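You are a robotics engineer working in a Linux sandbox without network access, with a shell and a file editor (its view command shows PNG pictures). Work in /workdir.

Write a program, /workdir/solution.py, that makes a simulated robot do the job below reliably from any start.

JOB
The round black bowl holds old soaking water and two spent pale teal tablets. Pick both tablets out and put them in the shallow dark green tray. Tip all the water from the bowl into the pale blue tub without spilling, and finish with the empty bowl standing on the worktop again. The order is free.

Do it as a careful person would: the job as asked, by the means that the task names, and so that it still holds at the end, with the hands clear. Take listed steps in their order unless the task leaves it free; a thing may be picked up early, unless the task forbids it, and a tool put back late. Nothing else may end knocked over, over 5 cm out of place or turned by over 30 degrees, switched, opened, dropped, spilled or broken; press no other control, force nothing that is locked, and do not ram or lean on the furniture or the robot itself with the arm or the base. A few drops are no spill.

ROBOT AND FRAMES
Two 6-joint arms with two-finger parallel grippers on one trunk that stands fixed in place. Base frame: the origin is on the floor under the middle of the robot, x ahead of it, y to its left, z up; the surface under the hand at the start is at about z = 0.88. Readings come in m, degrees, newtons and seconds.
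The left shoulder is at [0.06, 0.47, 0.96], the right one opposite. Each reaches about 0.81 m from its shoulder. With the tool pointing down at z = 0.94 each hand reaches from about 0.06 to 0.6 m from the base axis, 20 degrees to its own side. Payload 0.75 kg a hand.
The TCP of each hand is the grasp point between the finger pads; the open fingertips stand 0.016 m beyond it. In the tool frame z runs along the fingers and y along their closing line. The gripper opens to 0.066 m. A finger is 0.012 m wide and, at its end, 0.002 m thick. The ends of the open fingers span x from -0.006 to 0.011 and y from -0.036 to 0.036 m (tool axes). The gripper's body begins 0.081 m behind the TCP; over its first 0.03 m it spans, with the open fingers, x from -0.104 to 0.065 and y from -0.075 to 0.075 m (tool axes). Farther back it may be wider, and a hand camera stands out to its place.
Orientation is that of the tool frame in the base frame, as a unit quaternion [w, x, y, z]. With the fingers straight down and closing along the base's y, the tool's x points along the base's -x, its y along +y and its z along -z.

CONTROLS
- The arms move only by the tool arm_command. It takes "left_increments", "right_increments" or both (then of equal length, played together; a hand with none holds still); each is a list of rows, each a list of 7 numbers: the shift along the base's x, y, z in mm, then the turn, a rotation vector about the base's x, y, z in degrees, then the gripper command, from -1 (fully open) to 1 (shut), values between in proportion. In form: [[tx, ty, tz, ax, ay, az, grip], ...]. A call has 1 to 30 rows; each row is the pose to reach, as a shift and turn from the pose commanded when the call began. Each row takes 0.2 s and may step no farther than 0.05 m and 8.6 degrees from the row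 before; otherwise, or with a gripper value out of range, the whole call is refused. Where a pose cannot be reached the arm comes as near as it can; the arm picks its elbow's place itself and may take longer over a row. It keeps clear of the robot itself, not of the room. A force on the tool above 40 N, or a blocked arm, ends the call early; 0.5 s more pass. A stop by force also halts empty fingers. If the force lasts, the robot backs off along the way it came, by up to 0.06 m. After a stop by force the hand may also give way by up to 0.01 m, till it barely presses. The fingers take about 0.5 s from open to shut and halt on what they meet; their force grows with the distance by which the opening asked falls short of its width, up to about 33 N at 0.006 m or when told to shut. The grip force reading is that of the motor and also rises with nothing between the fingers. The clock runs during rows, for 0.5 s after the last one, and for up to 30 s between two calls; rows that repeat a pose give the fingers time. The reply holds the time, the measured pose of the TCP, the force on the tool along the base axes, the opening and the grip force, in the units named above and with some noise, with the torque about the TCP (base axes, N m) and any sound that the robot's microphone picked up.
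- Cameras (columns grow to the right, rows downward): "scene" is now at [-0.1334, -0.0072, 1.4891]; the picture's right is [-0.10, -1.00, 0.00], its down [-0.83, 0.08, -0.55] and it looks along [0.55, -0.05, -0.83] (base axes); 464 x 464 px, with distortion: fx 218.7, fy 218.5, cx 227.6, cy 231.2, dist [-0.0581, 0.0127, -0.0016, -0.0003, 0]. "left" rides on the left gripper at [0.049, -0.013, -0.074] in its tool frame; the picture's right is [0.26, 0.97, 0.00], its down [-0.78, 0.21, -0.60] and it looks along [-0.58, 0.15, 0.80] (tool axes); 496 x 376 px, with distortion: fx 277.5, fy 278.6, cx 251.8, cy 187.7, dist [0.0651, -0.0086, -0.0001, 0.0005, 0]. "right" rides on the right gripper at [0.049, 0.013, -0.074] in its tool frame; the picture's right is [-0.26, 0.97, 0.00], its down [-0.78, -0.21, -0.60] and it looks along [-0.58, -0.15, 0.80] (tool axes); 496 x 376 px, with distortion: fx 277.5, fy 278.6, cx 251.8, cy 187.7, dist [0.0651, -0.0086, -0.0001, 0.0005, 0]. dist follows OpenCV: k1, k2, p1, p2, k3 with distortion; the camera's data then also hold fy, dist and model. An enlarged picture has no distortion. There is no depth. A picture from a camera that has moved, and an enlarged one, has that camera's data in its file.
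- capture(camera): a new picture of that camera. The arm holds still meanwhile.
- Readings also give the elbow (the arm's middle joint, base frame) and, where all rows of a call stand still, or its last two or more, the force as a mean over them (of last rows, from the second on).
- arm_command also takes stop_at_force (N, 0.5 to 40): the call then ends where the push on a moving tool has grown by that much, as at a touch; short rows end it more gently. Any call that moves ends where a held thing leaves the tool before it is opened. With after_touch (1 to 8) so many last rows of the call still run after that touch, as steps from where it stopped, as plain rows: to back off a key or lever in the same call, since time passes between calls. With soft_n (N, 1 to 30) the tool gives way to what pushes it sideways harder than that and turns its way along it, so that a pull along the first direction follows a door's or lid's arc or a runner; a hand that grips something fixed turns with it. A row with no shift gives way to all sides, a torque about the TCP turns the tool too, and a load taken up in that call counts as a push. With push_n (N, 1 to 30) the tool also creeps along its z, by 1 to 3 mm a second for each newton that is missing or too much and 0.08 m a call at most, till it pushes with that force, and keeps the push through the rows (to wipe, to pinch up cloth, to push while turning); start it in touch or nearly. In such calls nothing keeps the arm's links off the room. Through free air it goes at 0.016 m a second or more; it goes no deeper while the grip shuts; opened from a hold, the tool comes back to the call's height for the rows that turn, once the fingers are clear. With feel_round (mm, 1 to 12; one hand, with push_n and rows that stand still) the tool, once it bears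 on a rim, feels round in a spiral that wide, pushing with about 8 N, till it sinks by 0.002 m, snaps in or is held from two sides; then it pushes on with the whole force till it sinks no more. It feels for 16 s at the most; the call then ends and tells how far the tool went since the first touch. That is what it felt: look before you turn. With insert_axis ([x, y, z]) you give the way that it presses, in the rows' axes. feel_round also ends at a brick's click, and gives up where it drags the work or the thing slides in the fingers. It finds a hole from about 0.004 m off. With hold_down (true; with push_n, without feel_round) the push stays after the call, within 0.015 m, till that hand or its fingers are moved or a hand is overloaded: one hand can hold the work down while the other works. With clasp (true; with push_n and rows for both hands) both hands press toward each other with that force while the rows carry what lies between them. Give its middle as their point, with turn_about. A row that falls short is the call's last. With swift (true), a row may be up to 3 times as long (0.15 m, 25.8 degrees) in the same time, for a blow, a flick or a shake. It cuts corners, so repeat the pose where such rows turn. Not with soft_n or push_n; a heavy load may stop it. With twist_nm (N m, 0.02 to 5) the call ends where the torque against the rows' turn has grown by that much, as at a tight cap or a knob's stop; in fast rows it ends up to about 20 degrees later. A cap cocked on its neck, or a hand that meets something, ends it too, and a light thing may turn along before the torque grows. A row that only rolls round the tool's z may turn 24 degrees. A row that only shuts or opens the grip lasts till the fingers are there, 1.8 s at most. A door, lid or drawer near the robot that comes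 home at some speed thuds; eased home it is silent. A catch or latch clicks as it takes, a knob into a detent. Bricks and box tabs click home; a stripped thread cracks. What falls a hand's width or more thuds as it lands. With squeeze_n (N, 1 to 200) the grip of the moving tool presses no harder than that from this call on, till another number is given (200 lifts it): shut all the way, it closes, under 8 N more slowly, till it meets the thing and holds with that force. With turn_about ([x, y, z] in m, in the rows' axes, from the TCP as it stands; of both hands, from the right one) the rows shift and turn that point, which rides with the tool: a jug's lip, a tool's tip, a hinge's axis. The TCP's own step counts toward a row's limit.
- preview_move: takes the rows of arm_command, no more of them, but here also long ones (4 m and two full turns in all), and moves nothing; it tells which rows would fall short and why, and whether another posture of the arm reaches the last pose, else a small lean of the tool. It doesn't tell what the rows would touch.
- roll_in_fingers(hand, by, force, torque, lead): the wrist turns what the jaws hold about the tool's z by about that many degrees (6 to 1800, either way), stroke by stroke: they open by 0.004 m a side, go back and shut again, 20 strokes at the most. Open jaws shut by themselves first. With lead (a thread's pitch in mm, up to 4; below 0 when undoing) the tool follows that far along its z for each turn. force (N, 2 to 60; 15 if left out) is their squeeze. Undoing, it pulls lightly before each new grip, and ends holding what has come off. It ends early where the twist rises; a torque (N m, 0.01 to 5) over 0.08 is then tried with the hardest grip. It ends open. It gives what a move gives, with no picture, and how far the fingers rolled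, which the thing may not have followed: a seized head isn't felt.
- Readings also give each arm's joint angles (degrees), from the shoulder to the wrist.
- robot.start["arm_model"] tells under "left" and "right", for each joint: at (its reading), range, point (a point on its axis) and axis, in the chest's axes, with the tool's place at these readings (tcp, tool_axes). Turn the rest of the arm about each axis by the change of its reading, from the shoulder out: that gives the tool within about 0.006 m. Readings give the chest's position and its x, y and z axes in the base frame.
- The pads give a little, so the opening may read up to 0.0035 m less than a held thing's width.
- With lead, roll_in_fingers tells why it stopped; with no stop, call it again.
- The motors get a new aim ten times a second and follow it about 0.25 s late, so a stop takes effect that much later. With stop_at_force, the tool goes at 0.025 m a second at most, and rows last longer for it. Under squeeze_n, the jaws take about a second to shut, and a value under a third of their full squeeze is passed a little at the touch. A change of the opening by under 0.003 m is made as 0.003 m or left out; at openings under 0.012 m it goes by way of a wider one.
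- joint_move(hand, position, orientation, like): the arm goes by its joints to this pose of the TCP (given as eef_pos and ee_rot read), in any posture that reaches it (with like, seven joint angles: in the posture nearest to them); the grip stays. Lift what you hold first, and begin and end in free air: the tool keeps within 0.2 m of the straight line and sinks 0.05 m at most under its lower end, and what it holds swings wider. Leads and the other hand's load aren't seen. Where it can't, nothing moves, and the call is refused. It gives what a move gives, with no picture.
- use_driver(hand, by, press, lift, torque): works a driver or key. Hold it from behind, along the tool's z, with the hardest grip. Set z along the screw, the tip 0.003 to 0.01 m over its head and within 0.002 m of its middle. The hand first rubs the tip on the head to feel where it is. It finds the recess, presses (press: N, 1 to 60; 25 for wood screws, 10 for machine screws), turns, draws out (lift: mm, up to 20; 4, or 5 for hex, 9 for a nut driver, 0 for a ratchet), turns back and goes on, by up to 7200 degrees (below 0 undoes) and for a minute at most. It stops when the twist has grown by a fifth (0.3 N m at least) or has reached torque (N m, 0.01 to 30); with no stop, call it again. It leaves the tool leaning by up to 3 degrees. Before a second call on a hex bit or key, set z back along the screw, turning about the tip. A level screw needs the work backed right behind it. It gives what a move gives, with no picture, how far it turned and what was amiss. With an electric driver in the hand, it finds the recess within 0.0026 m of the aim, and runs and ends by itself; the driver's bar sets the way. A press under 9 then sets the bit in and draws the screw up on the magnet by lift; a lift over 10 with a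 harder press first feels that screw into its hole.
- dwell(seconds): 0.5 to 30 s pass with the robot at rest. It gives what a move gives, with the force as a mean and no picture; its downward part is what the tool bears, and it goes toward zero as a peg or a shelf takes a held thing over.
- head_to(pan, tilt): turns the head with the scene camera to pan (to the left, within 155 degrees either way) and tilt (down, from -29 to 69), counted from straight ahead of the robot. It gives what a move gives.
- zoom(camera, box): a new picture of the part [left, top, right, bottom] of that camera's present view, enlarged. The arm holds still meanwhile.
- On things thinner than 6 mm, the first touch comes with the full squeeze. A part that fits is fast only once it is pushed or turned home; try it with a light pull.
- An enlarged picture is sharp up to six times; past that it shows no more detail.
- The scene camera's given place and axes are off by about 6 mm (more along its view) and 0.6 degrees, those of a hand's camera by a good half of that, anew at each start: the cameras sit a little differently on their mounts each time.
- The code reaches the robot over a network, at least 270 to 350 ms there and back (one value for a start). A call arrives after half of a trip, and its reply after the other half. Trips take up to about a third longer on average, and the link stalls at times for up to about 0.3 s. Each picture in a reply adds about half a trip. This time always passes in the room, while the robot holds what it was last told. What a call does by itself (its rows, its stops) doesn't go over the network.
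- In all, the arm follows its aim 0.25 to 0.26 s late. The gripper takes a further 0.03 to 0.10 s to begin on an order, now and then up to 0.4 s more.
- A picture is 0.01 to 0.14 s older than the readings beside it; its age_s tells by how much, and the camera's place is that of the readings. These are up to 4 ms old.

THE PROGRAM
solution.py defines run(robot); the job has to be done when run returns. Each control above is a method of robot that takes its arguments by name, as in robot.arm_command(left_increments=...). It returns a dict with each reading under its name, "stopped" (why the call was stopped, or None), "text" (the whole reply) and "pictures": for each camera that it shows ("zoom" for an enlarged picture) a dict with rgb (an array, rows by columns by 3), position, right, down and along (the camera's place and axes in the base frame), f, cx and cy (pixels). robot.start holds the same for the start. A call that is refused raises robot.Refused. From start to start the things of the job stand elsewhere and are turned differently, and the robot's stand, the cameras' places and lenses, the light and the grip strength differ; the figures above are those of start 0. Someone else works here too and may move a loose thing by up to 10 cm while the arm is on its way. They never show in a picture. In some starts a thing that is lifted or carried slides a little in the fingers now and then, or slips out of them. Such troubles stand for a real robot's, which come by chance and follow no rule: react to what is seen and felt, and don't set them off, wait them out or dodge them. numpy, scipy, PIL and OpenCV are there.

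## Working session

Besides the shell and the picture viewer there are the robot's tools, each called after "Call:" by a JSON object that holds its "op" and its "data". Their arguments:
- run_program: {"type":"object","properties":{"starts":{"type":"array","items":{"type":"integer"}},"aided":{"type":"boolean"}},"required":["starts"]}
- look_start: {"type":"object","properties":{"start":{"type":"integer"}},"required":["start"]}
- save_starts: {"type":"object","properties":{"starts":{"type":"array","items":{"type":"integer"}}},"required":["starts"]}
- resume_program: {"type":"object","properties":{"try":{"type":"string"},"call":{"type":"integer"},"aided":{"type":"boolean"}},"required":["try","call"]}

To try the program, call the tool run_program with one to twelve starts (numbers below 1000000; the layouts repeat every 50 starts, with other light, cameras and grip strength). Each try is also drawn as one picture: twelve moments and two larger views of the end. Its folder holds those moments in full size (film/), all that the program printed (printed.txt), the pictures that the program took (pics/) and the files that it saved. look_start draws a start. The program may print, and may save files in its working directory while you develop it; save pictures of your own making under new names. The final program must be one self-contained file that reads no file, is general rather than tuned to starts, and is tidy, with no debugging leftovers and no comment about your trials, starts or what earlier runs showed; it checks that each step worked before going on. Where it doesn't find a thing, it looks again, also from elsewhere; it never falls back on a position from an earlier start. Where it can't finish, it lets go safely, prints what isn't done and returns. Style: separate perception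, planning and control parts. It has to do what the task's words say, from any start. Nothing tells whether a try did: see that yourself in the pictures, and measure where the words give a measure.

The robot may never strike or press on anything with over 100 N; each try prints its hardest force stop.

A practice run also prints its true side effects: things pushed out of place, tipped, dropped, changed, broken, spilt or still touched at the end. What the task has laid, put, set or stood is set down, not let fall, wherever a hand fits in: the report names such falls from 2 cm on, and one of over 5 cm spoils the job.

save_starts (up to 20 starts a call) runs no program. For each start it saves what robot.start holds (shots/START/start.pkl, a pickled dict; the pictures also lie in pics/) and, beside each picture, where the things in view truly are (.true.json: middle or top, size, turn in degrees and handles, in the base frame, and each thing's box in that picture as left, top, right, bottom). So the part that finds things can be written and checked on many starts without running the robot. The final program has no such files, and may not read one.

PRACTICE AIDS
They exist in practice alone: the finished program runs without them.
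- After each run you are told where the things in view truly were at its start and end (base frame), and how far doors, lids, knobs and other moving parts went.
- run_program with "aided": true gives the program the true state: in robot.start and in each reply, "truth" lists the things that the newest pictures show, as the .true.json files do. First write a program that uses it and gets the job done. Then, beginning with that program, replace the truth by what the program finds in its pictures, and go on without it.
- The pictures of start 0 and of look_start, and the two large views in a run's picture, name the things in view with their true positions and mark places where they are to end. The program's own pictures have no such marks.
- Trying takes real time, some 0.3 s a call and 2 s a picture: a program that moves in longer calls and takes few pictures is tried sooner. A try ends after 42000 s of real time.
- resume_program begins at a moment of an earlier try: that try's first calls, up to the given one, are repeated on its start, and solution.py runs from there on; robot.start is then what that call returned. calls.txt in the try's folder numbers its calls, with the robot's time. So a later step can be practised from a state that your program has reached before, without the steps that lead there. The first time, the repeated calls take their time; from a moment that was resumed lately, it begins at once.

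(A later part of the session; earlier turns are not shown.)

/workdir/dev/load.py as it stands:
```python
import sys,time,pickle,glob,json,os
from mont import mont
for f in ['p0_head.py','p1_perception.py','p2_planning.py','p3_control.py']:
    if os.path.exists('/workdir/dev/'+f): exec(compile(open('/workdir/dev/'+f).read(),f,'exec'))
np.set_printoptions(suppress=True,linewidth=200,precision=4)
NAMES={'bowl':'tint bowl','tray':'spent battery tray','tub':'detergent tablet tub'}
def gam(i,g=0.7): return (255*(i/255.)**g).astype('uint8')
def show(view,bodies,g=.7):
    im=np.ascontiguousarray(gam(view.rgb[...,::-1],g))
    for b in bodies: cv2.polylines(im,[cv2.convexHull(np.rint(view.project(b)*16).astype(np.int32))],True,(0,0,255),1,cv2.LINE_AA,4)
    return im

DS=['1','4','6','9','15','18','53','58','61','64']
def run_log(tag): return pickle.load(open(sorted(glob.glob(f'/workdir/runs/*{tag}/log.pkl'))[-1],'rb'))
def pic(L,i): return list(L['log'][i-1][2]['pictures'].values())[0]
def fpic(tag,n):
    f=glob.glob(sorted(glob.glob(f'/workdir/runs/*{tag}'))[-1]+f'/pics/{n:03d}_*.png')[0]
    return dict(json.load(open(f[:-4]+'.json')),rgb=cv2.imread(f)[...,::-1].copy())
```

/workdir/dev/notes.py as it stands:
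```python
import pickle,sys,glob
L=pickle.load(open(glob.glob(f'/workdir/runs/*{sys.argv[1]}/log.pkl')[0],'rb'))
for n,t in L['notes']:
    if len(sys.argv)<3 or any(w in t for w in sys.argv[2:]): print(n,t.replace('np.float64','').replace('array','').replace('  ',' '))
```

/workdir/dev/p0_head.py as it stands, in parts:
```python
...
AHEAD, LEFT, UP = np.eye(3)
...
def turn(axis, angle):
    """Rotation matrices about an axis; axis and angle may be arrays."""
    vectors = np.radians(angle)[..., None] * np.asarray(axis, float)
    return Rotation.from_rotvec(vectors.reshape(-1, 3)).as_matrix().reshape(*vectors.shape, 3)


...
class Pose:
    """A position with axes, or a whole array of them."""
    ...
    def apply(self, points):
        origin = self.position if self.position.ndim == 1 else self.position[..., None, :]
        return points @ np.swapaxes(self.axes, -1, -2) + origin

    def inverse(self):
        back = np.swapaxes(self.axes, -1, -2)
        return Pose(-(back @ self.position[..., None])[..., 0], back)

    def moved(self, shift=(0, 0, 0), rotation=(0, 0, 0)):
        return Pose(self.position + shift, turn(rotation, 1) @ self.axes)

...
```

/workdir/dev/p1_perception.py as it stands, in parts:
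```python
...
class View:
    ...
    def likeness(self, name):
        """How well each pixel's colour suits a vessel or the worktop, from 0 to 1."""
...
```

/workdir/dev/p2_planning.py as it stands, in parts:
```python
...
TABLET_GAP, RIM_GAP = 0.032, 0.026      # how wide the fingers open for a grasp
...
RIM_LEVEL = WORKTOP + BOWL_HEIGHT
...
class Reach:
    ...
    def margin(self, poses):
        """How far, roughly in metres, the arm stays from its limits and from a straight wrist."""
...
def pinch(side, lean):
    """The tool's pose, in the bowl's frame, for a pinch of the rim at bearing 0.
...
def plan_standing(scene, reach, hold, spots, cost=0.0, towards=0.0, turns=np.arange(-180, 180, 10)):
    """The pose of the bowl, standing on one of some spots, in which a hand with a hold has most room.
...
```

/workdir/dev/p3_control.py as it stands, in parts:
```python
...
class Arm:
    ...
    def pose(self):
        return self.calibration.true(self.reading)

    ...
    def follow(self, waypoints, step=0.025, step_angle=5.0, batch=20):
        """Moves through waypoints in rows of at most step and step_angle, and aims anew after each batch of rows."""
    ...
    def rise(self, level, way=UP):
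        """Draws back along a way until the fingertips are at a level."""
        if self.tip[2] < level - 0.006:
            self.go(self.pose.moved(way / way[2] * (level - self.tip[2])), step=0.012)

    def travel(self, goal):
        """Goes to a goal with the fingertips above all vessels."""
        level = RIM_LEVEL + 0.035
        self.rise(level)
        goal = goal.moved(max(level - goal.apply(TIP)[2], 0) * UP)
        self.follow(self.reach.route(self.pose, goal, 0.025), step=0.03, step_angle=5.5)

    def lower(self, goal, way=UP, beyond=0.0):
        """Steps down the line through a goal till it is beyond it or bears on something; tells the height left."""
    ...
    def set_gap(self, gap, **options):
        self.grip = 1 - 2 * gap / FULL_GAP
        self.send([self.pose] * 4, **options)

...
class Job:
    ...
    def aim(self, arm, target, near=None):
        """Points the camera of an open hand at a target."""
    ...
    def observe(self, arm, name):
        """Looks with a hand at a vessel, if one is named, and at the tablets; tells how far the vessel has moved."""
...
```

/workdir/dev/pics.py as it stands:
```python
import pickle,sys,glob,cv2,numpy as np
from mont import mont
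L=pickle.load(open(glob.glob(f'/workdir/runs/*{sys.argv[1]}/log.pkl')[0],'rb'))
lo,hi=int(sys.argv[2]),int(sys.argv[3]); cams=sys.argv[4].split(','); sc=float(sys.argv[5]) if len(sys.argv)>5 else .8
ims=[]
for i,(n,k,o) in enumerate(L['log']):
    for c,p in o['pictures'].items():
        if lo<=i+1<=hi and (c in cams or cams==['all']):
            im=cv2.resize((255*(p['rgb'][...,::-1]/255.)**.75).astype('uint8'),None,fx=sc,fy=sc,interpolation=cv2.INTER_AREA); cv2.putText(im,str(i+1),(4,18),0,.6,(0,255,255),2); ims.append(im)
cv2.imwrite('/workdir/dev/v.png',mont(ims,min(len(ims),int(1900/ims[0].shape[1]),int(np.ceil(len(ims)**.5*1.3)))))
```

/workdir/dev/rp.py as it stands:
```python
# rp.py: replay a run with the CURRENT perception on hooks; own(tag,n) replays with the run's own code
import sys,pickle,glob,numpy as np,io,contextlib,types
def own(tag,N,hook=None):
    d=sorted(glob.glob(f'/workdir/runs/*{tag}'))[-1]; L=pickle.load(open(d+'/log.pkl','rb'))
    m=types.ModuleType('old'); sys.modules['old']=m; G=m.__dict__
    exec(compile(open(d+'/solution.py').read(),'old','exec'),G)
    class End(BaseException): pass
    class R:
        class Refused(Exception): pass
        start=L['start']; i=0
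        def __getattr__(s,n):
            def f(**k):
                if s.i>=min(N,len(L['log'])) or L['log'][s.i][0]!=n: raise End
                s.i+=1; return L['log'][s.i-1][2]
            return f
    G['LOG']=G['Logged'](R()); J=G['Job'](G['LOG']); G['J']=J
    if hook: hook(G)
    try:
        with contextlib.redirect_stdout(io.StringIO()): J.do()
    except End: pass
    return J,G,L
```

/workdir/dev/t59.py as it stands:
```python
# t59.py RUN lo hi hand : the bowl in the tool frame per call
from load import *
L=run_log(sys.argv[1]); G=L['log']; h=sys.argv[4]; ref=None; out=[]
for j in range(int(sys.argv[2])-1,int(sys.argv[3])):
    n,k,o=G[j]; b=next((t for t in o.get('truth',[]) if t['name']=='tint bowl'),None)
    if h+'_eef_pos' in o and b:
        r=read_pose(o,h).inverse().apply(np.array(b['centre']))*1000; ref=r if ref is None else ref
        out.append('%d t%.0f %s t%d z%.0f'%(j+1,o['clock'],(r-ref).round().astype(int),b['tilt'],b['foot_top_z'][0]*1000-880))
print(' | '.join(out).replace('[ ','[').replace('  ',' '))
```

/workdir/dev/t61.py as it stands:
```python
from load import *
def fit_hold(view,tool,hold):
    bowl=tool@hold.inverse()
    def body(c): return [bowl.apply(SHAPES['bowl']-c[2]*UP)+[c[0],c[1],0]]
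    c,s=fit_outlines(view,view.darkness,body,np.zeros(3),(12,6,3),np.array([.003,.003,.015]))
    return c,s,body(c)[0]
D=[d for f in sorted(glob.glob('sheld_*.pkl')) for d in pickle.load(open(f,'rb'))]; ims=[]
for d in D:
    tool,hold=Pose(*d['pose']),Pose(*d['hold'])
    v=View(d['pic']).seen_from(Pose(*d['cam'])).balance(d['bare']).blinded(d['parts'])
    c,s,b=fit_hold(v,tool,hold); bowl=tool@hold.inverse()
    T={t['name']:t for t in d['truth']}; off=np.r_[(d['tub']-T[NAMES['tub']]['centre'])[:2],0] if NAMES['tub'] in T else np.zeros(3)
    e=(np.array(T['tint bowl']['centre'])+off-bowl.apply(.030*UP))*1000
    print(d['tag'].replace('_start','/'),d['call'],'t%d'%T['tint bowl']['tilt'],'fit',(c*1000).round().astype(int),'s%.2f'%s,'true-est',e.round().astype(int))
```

```bash
cd /workdir/dev; python t59.py 029_start14 240 296 right; python notes.py 029_start14 lower look| tail -4 | cut -c1-200; python - <<'E'
from load import *
for tag in '029_start54 029_start60 029_start11 029_start12 029_start13 029_start14 025_start5 025_start6 025_start8 025_start9 025_start10 025_start4'.split():
    L=run_log(tag); T=[t['tilt'] for n,k,o in L['log'] for t in o.get('truth',[]) if t['name']=='tint bowl']
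    lo=[s for i,s in L['notes'] if s.startswith('lower')]
    print(tag,'max tilt',max(T),lo[-1][-40:])
E
python pics.py 029_start14 256 296 all .8
```

```text
240 t377 [0 0 0] t1 z0 | 242 t393 [-1 0 0] t1 z0 | 244 t396 [0 -1 2] t3 z64 | 245 t398 [0 -1 2] t3 z65 | 246 t399 [0 -1 2] t4 z71 | 247 t401 [0 0 2] t4 z80 | 248 t403 [-1 -1 3] t4 z78 | 249 t404 [-1 0 2] t5 z79 | 250 t406 [0 1 2] t5 z77 | 251 t408 [-3 1 3] t8 z72 | 252 t410 [-3 1 3] t7 z77 | 253 t412 [-4 1 3] t7 z63 | 254 t413 [-3 0 2] t3 z54 | 255 t415 [-3 1 2] t9 z67 | 256 t417 [-2 0 2] t17 z61 | 257 t418 [-2 0 2] t21 z59 | 259 t420 [-2 0 2] t21 z59 | 261 t424 [-1 0 3] t20 z29 | 262 t425 [-2 0 4] t20 z27 | 264 t427 [-1 -1 3] t23 z21 | 265 t428 [-2 -1 4] t25 z10 | 266 t429 [-1 -1 4] t29 z13 | 267 t432 [4 -7 5] t72 z11 | 268 t434 [3 -9 6] t89 z16 | 269 t437 [3 -8 5] t89 z15 | 270 t440 [5 -5 5] t68 z36 | 271 t442 [5 -2 5] t42 z53 | 272 t444 [3 0 5] t23 z82 | 273 t446 [1 0 5] t2 z89 | 274 t449 [0 1 7] t18 z55 | 275 t450 [0 1 6] t21 z51 | 276 t451 [0 1 7] t22 z49 | 277 t453 [1 1 6] t22 z46 | 278 t455 [1 0 6] t21 z42 | 279 t457 [1 0 7] t20 z60 | 280 t459 [1 -1 7] t21 z49 | 281 t461 [1 -1 7] t21 z49 | 282 t462 [2 -1 7] t21 z49 | 284 t465 [1 -1 7] t21 z17 | 285 t466 [1 -1 8] t21 z5 | 286 t468 [0 -1 7] t22 z2 | 287 t469 [1 0 7] t21 z-5 | 288 t470 [0 -1 7] t21 z-10 | 289 t471 [1 0 5] t21 z-10 | 290 t473 [1 0 4] t20 z-9 | 291 t474 [3 -3 8] t0 z0 | 292 t476 [5 -3 6] t0 z0 | 293 t478 [6 -2 4] t0 z0 | 294 t480 [6 -2 4] t0 z0 | 295 t482 [-9 -7 51] t0 z0 | 296 t483 [-10 -8 56] t0 z0
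223 look right [-3.4 6.7 0.7 1.4 -0.3 2.9] off [-0.5 -0.9 1.5 1.5 -1.5 -3.9 -5.  7.4 -1. ] rest [ 1.3 -0.8 -0.2 -0.2 0.1 -0. ] mount [-0.6 -0.3 5. ] 0.6238
235 lower right miss [ 0.4 -0.6 -2.7] F 6.2 P[0.2852 0.0752 0.9307] yaw-57 lean-20 margin 0.0417
258 look right [-8.6 8.4 -1.1 1.1 -0.  3.3] off [-0.6 -0.7 1.1 1.5 -1.5 -4.1 -6.6 7.3 -0.7] rest [-0.7 1.  1.3 0.1 -0.1 0.1] mount [-0.6 -0.3 5. ] 0.6238
290 lower right miss [ 0.  1.3 11.6] F 12.0 P[0.2852 0.0752 0.9307] yaw-57 lean-20 margin 0.041
029_start54 max tilt 102 015 0.932 ] yaw-60 lean-10 margin 0.0367
029_start60 max tilt 103 46 0.9307] yaw-164 lean-20 margin 0.0134
029_start11 max tilt 96 354 0.9289] yaw-69 lean-30 margin 0.0336
029_start12 max tilt 101 0.101  0.9325] yaw27 lean30 margin 0.021
029_start13 max tilt 94 058 0.9307] yaw-14 lean-20 margin 0.0438
029_start14 max tilt 89 0752 0.9307] yaw-57 lean-20 margin 0.041
025_start5 max tilt 100 23 0.9289] yaw-172 lean-30 margin 0.0522
025_start6 max tilt 103 0547  0.9328] yaw46 lean-0 margin 0.0538
025_start8 max tilt 99 139 0.9289] yaw-150 lean-30 margin 0.031
025_start9 max tilt 102 .0604 0.9325] yaw39 lean30 margin 0.0512
025_start10 max tilt 97 .1015 0.9325] yaw99 lean30 margin 0.0295
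025_start4 max tilt 97 62  0.932 ] yaw-45 lean-10 margin 0.0441
```

View /workdir/dev/v.png

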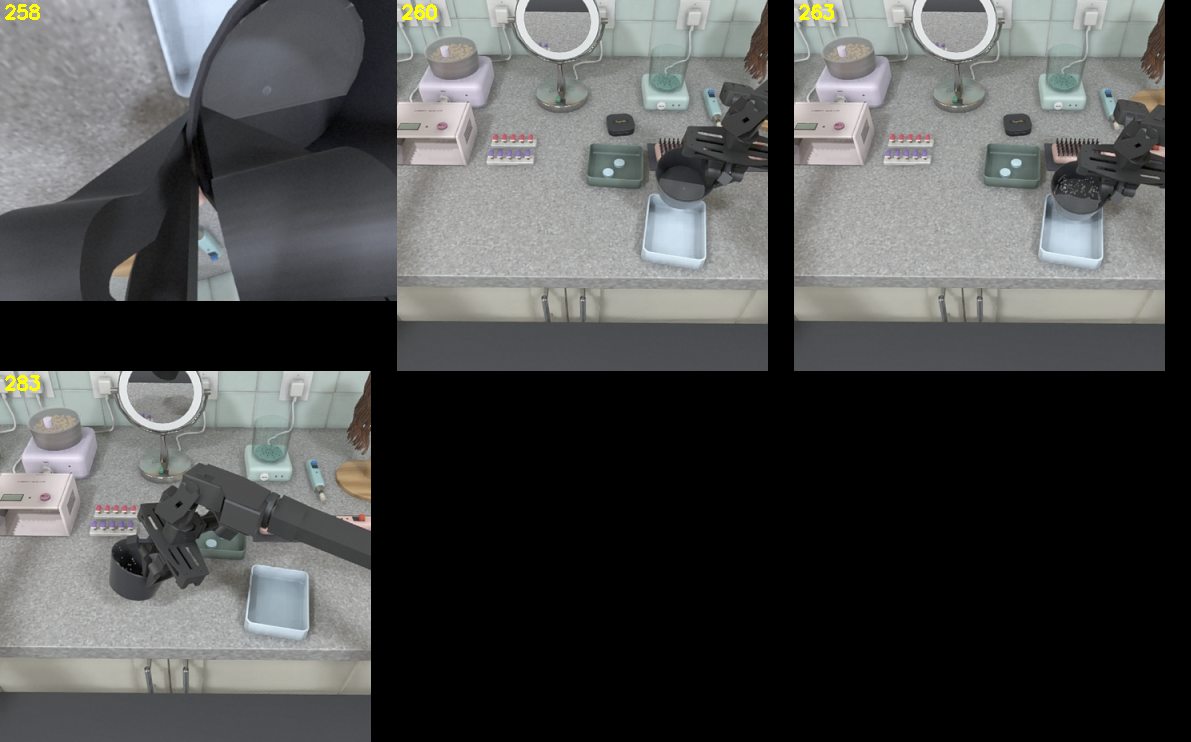

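```bash
cd /workdir/dev; python notes.py 029_start14 stand_bowl check_result | tail -3; cat > s_dp.py <<'E'
WATCH=False
def go(J):
    global PINCH_DEPTH
    arm=J.arms[1]
    def B(): return next(t for t in [o for n,k,o in LOG.log if 'truth' in o][-1]['truth'] if t['name']=='tint bowl')
    def rel(): return arm.pose.inverse().apply(np.array(B()['centre']))*1000
    for lean,depth in ((-20,.024),(-20,.036),(-10,.024),(-10,.038),(0,.024),(0,.04),(-30,.024),(-30,.034)):
        PINCH_DEPTH=depth; hold=pinch(1,lean)
        J.aim(arm,J.scene.vessels['bowl'].foot+.03*UP,arm.pose.axes); J.observe(arm,'bowl')
        spot=J.scene.vessels['bowl'].foot
        bowl=plan_standing(J.scene,arm.reach,hold,spot[None],towards=-150,turns=np.arange(-40,41,10)).pose
        if bowl is None: print(lean,depth,'no pose'); continue
        arm.set_gap(RIM_GAP); arm.travel(bowl@hold); arm.follow([(bowl@hold).moved((depth+.012)*UP)],step=.012)
        left=arm.lower(bowl@hold); b0=np.array(B()['centre'])
        for g in (.009,0.,0.):
            with contextlib.suppress(Trouble): arm.set_gap(g,squeeze_n=200)
        r0=rel(); out=['lean %d depth %.0f left %.1f gap %.1f jump %s t%d'%(lean,depth*1000,left*1000,arm.gap*1000,((B()['centre']-b0)*1000).round(),B()['tilt'])]
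        up=bowl.moved(.07*UP); arm.go(up@hold,step=.012); out.append('up t%d'%B()['tilt'])
        way=max((1,-1),key=lambda w:arm.reach.margin(Pose(up.position+.03*UP,up.axes@turn(AHEAD,w*90))@hold))
        path=[Pose(up.position+.03*UP*a/90,up.axes@turn(AHEAD,way*a))@hold for a in range(10,91,10)]
        arm.follow(path,step_angle=6); e=np.degrees(np.arccos((arm.pose@hold.inverse()).axes[2,2])); out.append('tipped t%d/%.0f'%(B()['tilt'],e))
        arm.follow(path[::-1]+[up@hold],step_angle=6); out.append('back t%d gap %.1f slid %s'%(B()['tilt'],arm.gap*1000,(rel()-r0).round()))
        arm.follow([(bowl@hold).moved(.03*UP)],step=.01); arm.lower(bowl@hold,beyond=.012); arm.set_gap(RIM_GAP); arm.rise(RIM_LEVEL+.035)
        print(*out)
E
python mkres.py 029_start14 296 s_dp.py
```

```text
296 stand_bowl None
301 check_result None
2941868 None {'bowl': (array([0.32387111, 0.10219793, 0.88      ]), 0.0), 'tray': (array([ 0.49473711, -0.04577837,  0.88      ]), np.float64(-4.763862701159711)), 'tub': (array([ 0.32095699, -0.14888679,  0.88      ]), np.float64(169.43380688075607))}
```

Call:
{"op": "resume_program", "data": {"try": "029_start14", "call": 296, "aided": true}}

```text
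start 14: the program ran to its end; ended at 1003 s after 286 calls; force stops 0; side effects: none; picture: runs/030_start14/film.png
truly, at the start (base frame, m): cleaning tablet middle [0.322, 0.103, 0.888], turned 171.0 degrees; spent battery tray middle [0.504, -0.052, 0.895], turned -5.0 degrees; cleaning tablet middle [0.354, 0.099, 0.888], turned 171.0 degrees; tint bowl middle [0.338, 0.101, 0.91], turned 171.0 degrees; detergent tablet tub middle [0.329, -0.157, 0.897], turned 170.0 degrees; brush cup middle [0.398, -0.63, 0.928], turned 0.0 degrees; nail lamp start button middle [0.543, 0.315, 0.968], slid to -0.0 (shut 0.0, open 0.003); press-on nail holder middle [0.528, 0.18, 0.894], turned -90.0 degrees; heated hair brush switch middle [0.548, -0.371, 0.916], slid to -0.0 (shut 0.0, open 0.013); comb middle [0.533, -0.55, 0.883], turned -90.0 degrees; press-on nail holder middle [0.583, 0.18, 0.894], turned -90.0 degrees; powder brush middle [0.37, -0.75, 0.888], turned 0.0 degrees; nail lamp middle [0.573, 0.36, 0.922], turned -90.0 degrees; heated hair brush middle [0.548, -0.28, 0.901], turned -90.0 degrees; heat mat middle [0.548, -0.28, 0.881], turned -90.0 degrees; powder brush middle [0.37, -0.785, 0.888], turned 0.0 degrees
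truly, at the end (base frame, m): cleaning tablet middle [0.488, -0.037, 0.887], turned 135.0 degrees; spent battery tray middle [0.503, -0.052, 0.895], turned -4.0 degrees; cleaning tablet middle [0.519, -0.062, 0.887], turned 147.0 degrees; tint bowl middle [0.3, 0.092, 0.91], turned 159.0 degrees; detergent tablet tub middle [0.329, -0.157, 0.897], turned 170.0 degrees; press-on nail holder middle [0.528, 0.18, 0.894], turned -90.0 degrees; press-on nail holder middle [0.583, 0.18, 0.894], turned -90.0 degrees; nail polish cap middle [0.546, 0.515, 0.936], turned -63.0 degrees; nail lamp start button middle [0.543, 0.315, 0.968], slid to -0.0 (shut 0.0, open 0.003); nail polish cap middle [0.558, 0.56, 0.936], turned -72.0 degrees; nail polish cap middle [0.546, 0.605, 0.936], turned -81.0 degrees; nail polish bottle middle [0.546, 0.515, 0.905], turned -63.0 degrees; nail polish bottle middle [0.558, 0.56, 0.905], turned -72.0 degrees; nail lamp middle [0.573, 0.36, 0.922], turned -90.0 degrees; nail polish bottle middle [0.546, 0.605, 0.905], turned -81.0 degrees; powder compact lid middle [0.653, -0.07, 0.895], turned to -0.0 degrees (shut 0.0, open 125.0)
truly, parts that move: nail lamp start button slides from 0 (shut) to 3 (open) mm: -0 at the start, -0 to -0 on the way, -0 at the end; heated hair brush switch slides from 0 (shut) to 13 (open) mm: -0 at the start, -0 to -0 on the way, -0 at the end; wax warmer dial turns from 0 (shut) to 240 (open) degrees: 0 at the start, 0 to 0 on the way, 0 at the end; powder compact lid turns from 0 (shut) to 125 (open) degrees: -0 at the start, -0 to -0 on the way, -0 at the end; make-up mirror switch slides from 0 (shut) to 13 (open) mm: 0 at the start, 0 to 0 on the way, 0 at the end; felt bit turns from 0 (shut) to 360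 (open) degrees: -0 at the start, -0 to -0 on the way, -0 at the end; scrub disc turns from 0 (shut) to 360 (open) degrees: -0 at the start, -0 to -0 on the way, -0 at the end; make-up mirror head turns from 0 (shut) to 30 (open) degrees: 0 at the start, 0 to 0 on the way, 0 at the end
lean -20 depth 24 left -1.1 gap 2.2 jump [-3.  1.  1.] t2 up t2 tipped t91/89 back t5 gap 2.2 slid [-5.  1.  3.]
lean -20 depth 36 left 0.1 gap 2.4 jump [-3.  0.  3.] t3 up t3 tipped t91/90 back t2 gap 2.4 slid [0. 1. 1.]
lean -10 depth 24 left -0.2 gap 2.2 jump [ 0. -2.  0.] t0 up t0 tipped t89/89 back t4 gap 2.2 slid [-2.  1.  2.]
lean -10 depth 38 left -1.5 gap 2.2 jump [-2. -3.  1.] t1 up t1 tipped t90/90 back t2 gap 2.2 slid [-0.  1.  0.]
lean 0 depth 24 left -5.4 gap 2.2 jump [-1. -3.  0.] t0 up t0 tipped t85/89 back t8 gap 2.2 slid [-5.  0.  7.]
lean 0 depth 40 left -1.7 gap 2.2 jump [ 0. -2.  1.] t0 up t0 tipped t89/89 back t4 gap 2.2 slid [-3.  1.  1.]
lean -30 depth 24 left -6.2 gap 4.8 jump [-3. -5.  2.] t2 up t2 tipped t89/90 back t2 gap 4.8 slid [-0.  0.  0.]
lean -30 depth 34 left -0.2 gap 5.5 jump [-4. -3.  4.] t5 up t5 tipped t94/89 back t6 gap 4.3 slid [ 1. -1.  1.]
```

```bash
cd /workdir/dev; cat > t62.py <<'E'
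import rp,numpy as np,cv2
np.set_printoptions(suppress=True,precision=4,linewidth=200)
def hook(G):
    f=G['can_carry']
    def w(reach,hold,a,b):
        r=f(reach,hold,a,b); i=len(G['LOG'].log)
        if i>100 and (i>140 or abs(G['lean_of'](hold)+30)<1): print(i,'lean %.0f side %s'%(G['lean_of'](hold),hold.axes[0,1].round()),'from %.0f to %.0f'%(G['bearing'](a.axes[:,0]),G['bearing'](b.axes[:,0])),b.position,'margin %.4f'%reach.margin(G['bowl_route'](reach,hold,a,b)).min(),r)
        return r
    G['can_carry']=w
rp.own('029_start60',145,hook)
def hook(G):
    f=G['has_left']
    def w(view,vessel):
        r=f(view,vessel)
        if r:
            inside=G['silhouette'](view,vessel.middle+0.9*(vessel.points-vessel.middle))
            bare=G['ndimage'].binary_opening((view.likeness('worktop')>view.likeness(vessel.name))&inside&view.open)
            im=(255*(view.rgb[...,::-1]/255)**.7).astype('uint8').copy(); im[bare]=(0,0,255); im[~view.open]//=2
            cv2.drawContours(im,cv2.findContours(inside.astype('uint8'),0,2)[0],-1,(0,255,255)); cv2.imwrite('v.png',cv2.resize(im,None,fx=1.5,fy=1.5)); print(bare.sum()/inside.sum(),view.pose.position)
        return r
    G['has_left']=w
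rp.own('029_start14',57,hook)
E
python t62.py
```

```text
(no output)
```

View /workdir/dev/v.png

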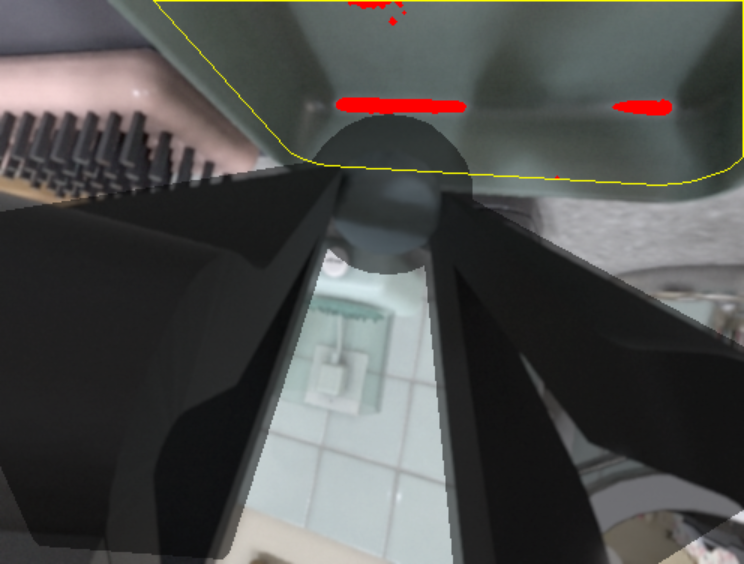

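```bash
cd /workdir/dev; wc -l p0_head.py p1_perception.py p2_planning.py p3_control.py dev_log.py; cat mk.sh; cat p0_head.py
```

```text
  112 p0_head.py
  436 p1_perception.py
  423 p2_planning.py
  591 p3_control.py
   52 dev_log.py
 1614 total
#!/bin/bash
cd /workdir/dev; cat p0_head.py p1_perception.py p2_planning.py p3_control.py "$@" > ../solution.py
"""Move two tablets from a bowl of water to a tray, empty the bowl into a tub, and stand it back.

Perception: the scene camera maps the worktop. A hand camera matches the worktop's speckle against
that map, which tells where the hand truly is; things are found by fitting their outlines.
Planning: grasps and the pour are chosen among candidates by reach and clearance.
Control: moves are closed on the readings, and every step is checked before the next one.
"""
import contextlib
import copy
import functools
import itertools
from dataclasses import dataclass

import cv2
import numpy as np
from scipy import ndimage
from scipy.optimize import least_squares
from scipy.spatial.transform import Rotation

# Sizes are in metres and angles in degrees.
WORKTOP = 0.88
FLOOR = 0.005                       # thickness of a vessel's floor
BOWL_RADIUS, BOWL_FOOT_RADIUS, BOWL_HEIGHT, WALL = 0.0515, 0.0425, 0.061, 0.002
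TABLET_RADIUS, TABLET_HEIGHT = 0.012, 0.007
BOX_SIZES = {"tray": (0.11, 0.12, 0.03), "tub": (0.14, 0.11, 0.035)}
FULL_GAP = 0.066
TIP = np.array([0.0036, 0.0, 0.016])   # middle of the fingertips in the tool frame
AHEAD, LEFT, UP = np.eye(3)
HANDS, VESSELS = ("left", "right"), ("bowl", "tray", "tub")


class Trouble(Exception):
    """A step did not work."""


def unit(v):
    return v / np.maximum(np.linalg.norm(v, axis=-1, keepdims=True), 1e-9)


def heading(angle):
    angle = np.radians(angle)
    return np.stack([np.cos(angle), np.sin(angle), np.zeros_like(angle)], -1)


def bearing(v):
    return np.degrees(np.arctan2(v[..., 1], v[..., 0]))


def wrap(angle):
    return (angle + 180) % 360 - 180


def turn(axis, angle):
    """Rotation matrices about an axis; axis and angle may be arrays."""
    vectors = np.radians(angle)[..., None] * np.asarray(axis, float)
    return Rotation.from_rotvec(vectors.reshape(-1, 3)).as_matrix().reshape(*vectors.shape, 3)


def turn_between(start, end):
    """Rotation vector, in degrees, that takes one orientation to another."""
    return Rotation.from_matrix(end @ start.T).as_rotvec(degrees=True)


def combinations(*choices):
    """One flat array per list of choices, which together run through all combinations."""
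    return [values.ravel() for values in np.meshgrid(*choices, indexing="ij")]


@dataclass
class Pose:
    """A position with axes, or a whole array of them."""
    position: np.ndarray
    axes: np.ndarray

    def __matmul__(self, other):
        return Pose(self.position + (self.axes @ other.position[..., None])[..., 0], self.axes @ other.axes)

    def __getitem__(self, index):
        return Pose(self.position[index], self.axes[index])

    def apply(self, points):
        origin = self.position if self.position.ndim == 1 else self.position[..., None, :]
        return points @ np.swapaxes(self.axes, -1, -2) + origin

    def inverse(self):
        back = np.swapaxes(self.axes, -1, -2)
        return Pose(-(back @ self.position[..., None])[..., 0], back)

    def moved(self, shift=(0, 0, 0), rotation=(0, 0, 0)):
        return Pose(self.position + shift, turn(rotation, 1) @ self.axes)

    def backed(self, distance):
        return Pose(self.position - distance * self.axes[..., 2], self.axes)


def tip_pose(tip, axes):
    """Tool pose that has the fingertips at a point."""
    return Pose(tip - axes @ TIP, axes)


def read_pose(reply, hand):
    w, x, y, z = reply[hand + "_ee_rot"]
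    return Pose(np.array(reply[hand + "_eef_pos"]), Rotation.from_quat([x, y, z, w]).as_matrix())


def finger_points(gap, side, lengths):
    """Corners of one wedge-shaped finger's cross-sections at these distances from its tip."""
    return np.array([[x, side * (gap / 2 + depth), TIP[2] - s] for s in lengths
                     for x in (TIP[0] - 0.005 - 0.334 * s, TIP[0] + 0.005 + 0.211 * s)
                     for depth in (0.086 * s, 0.0017 + 0.402 * s)])
```

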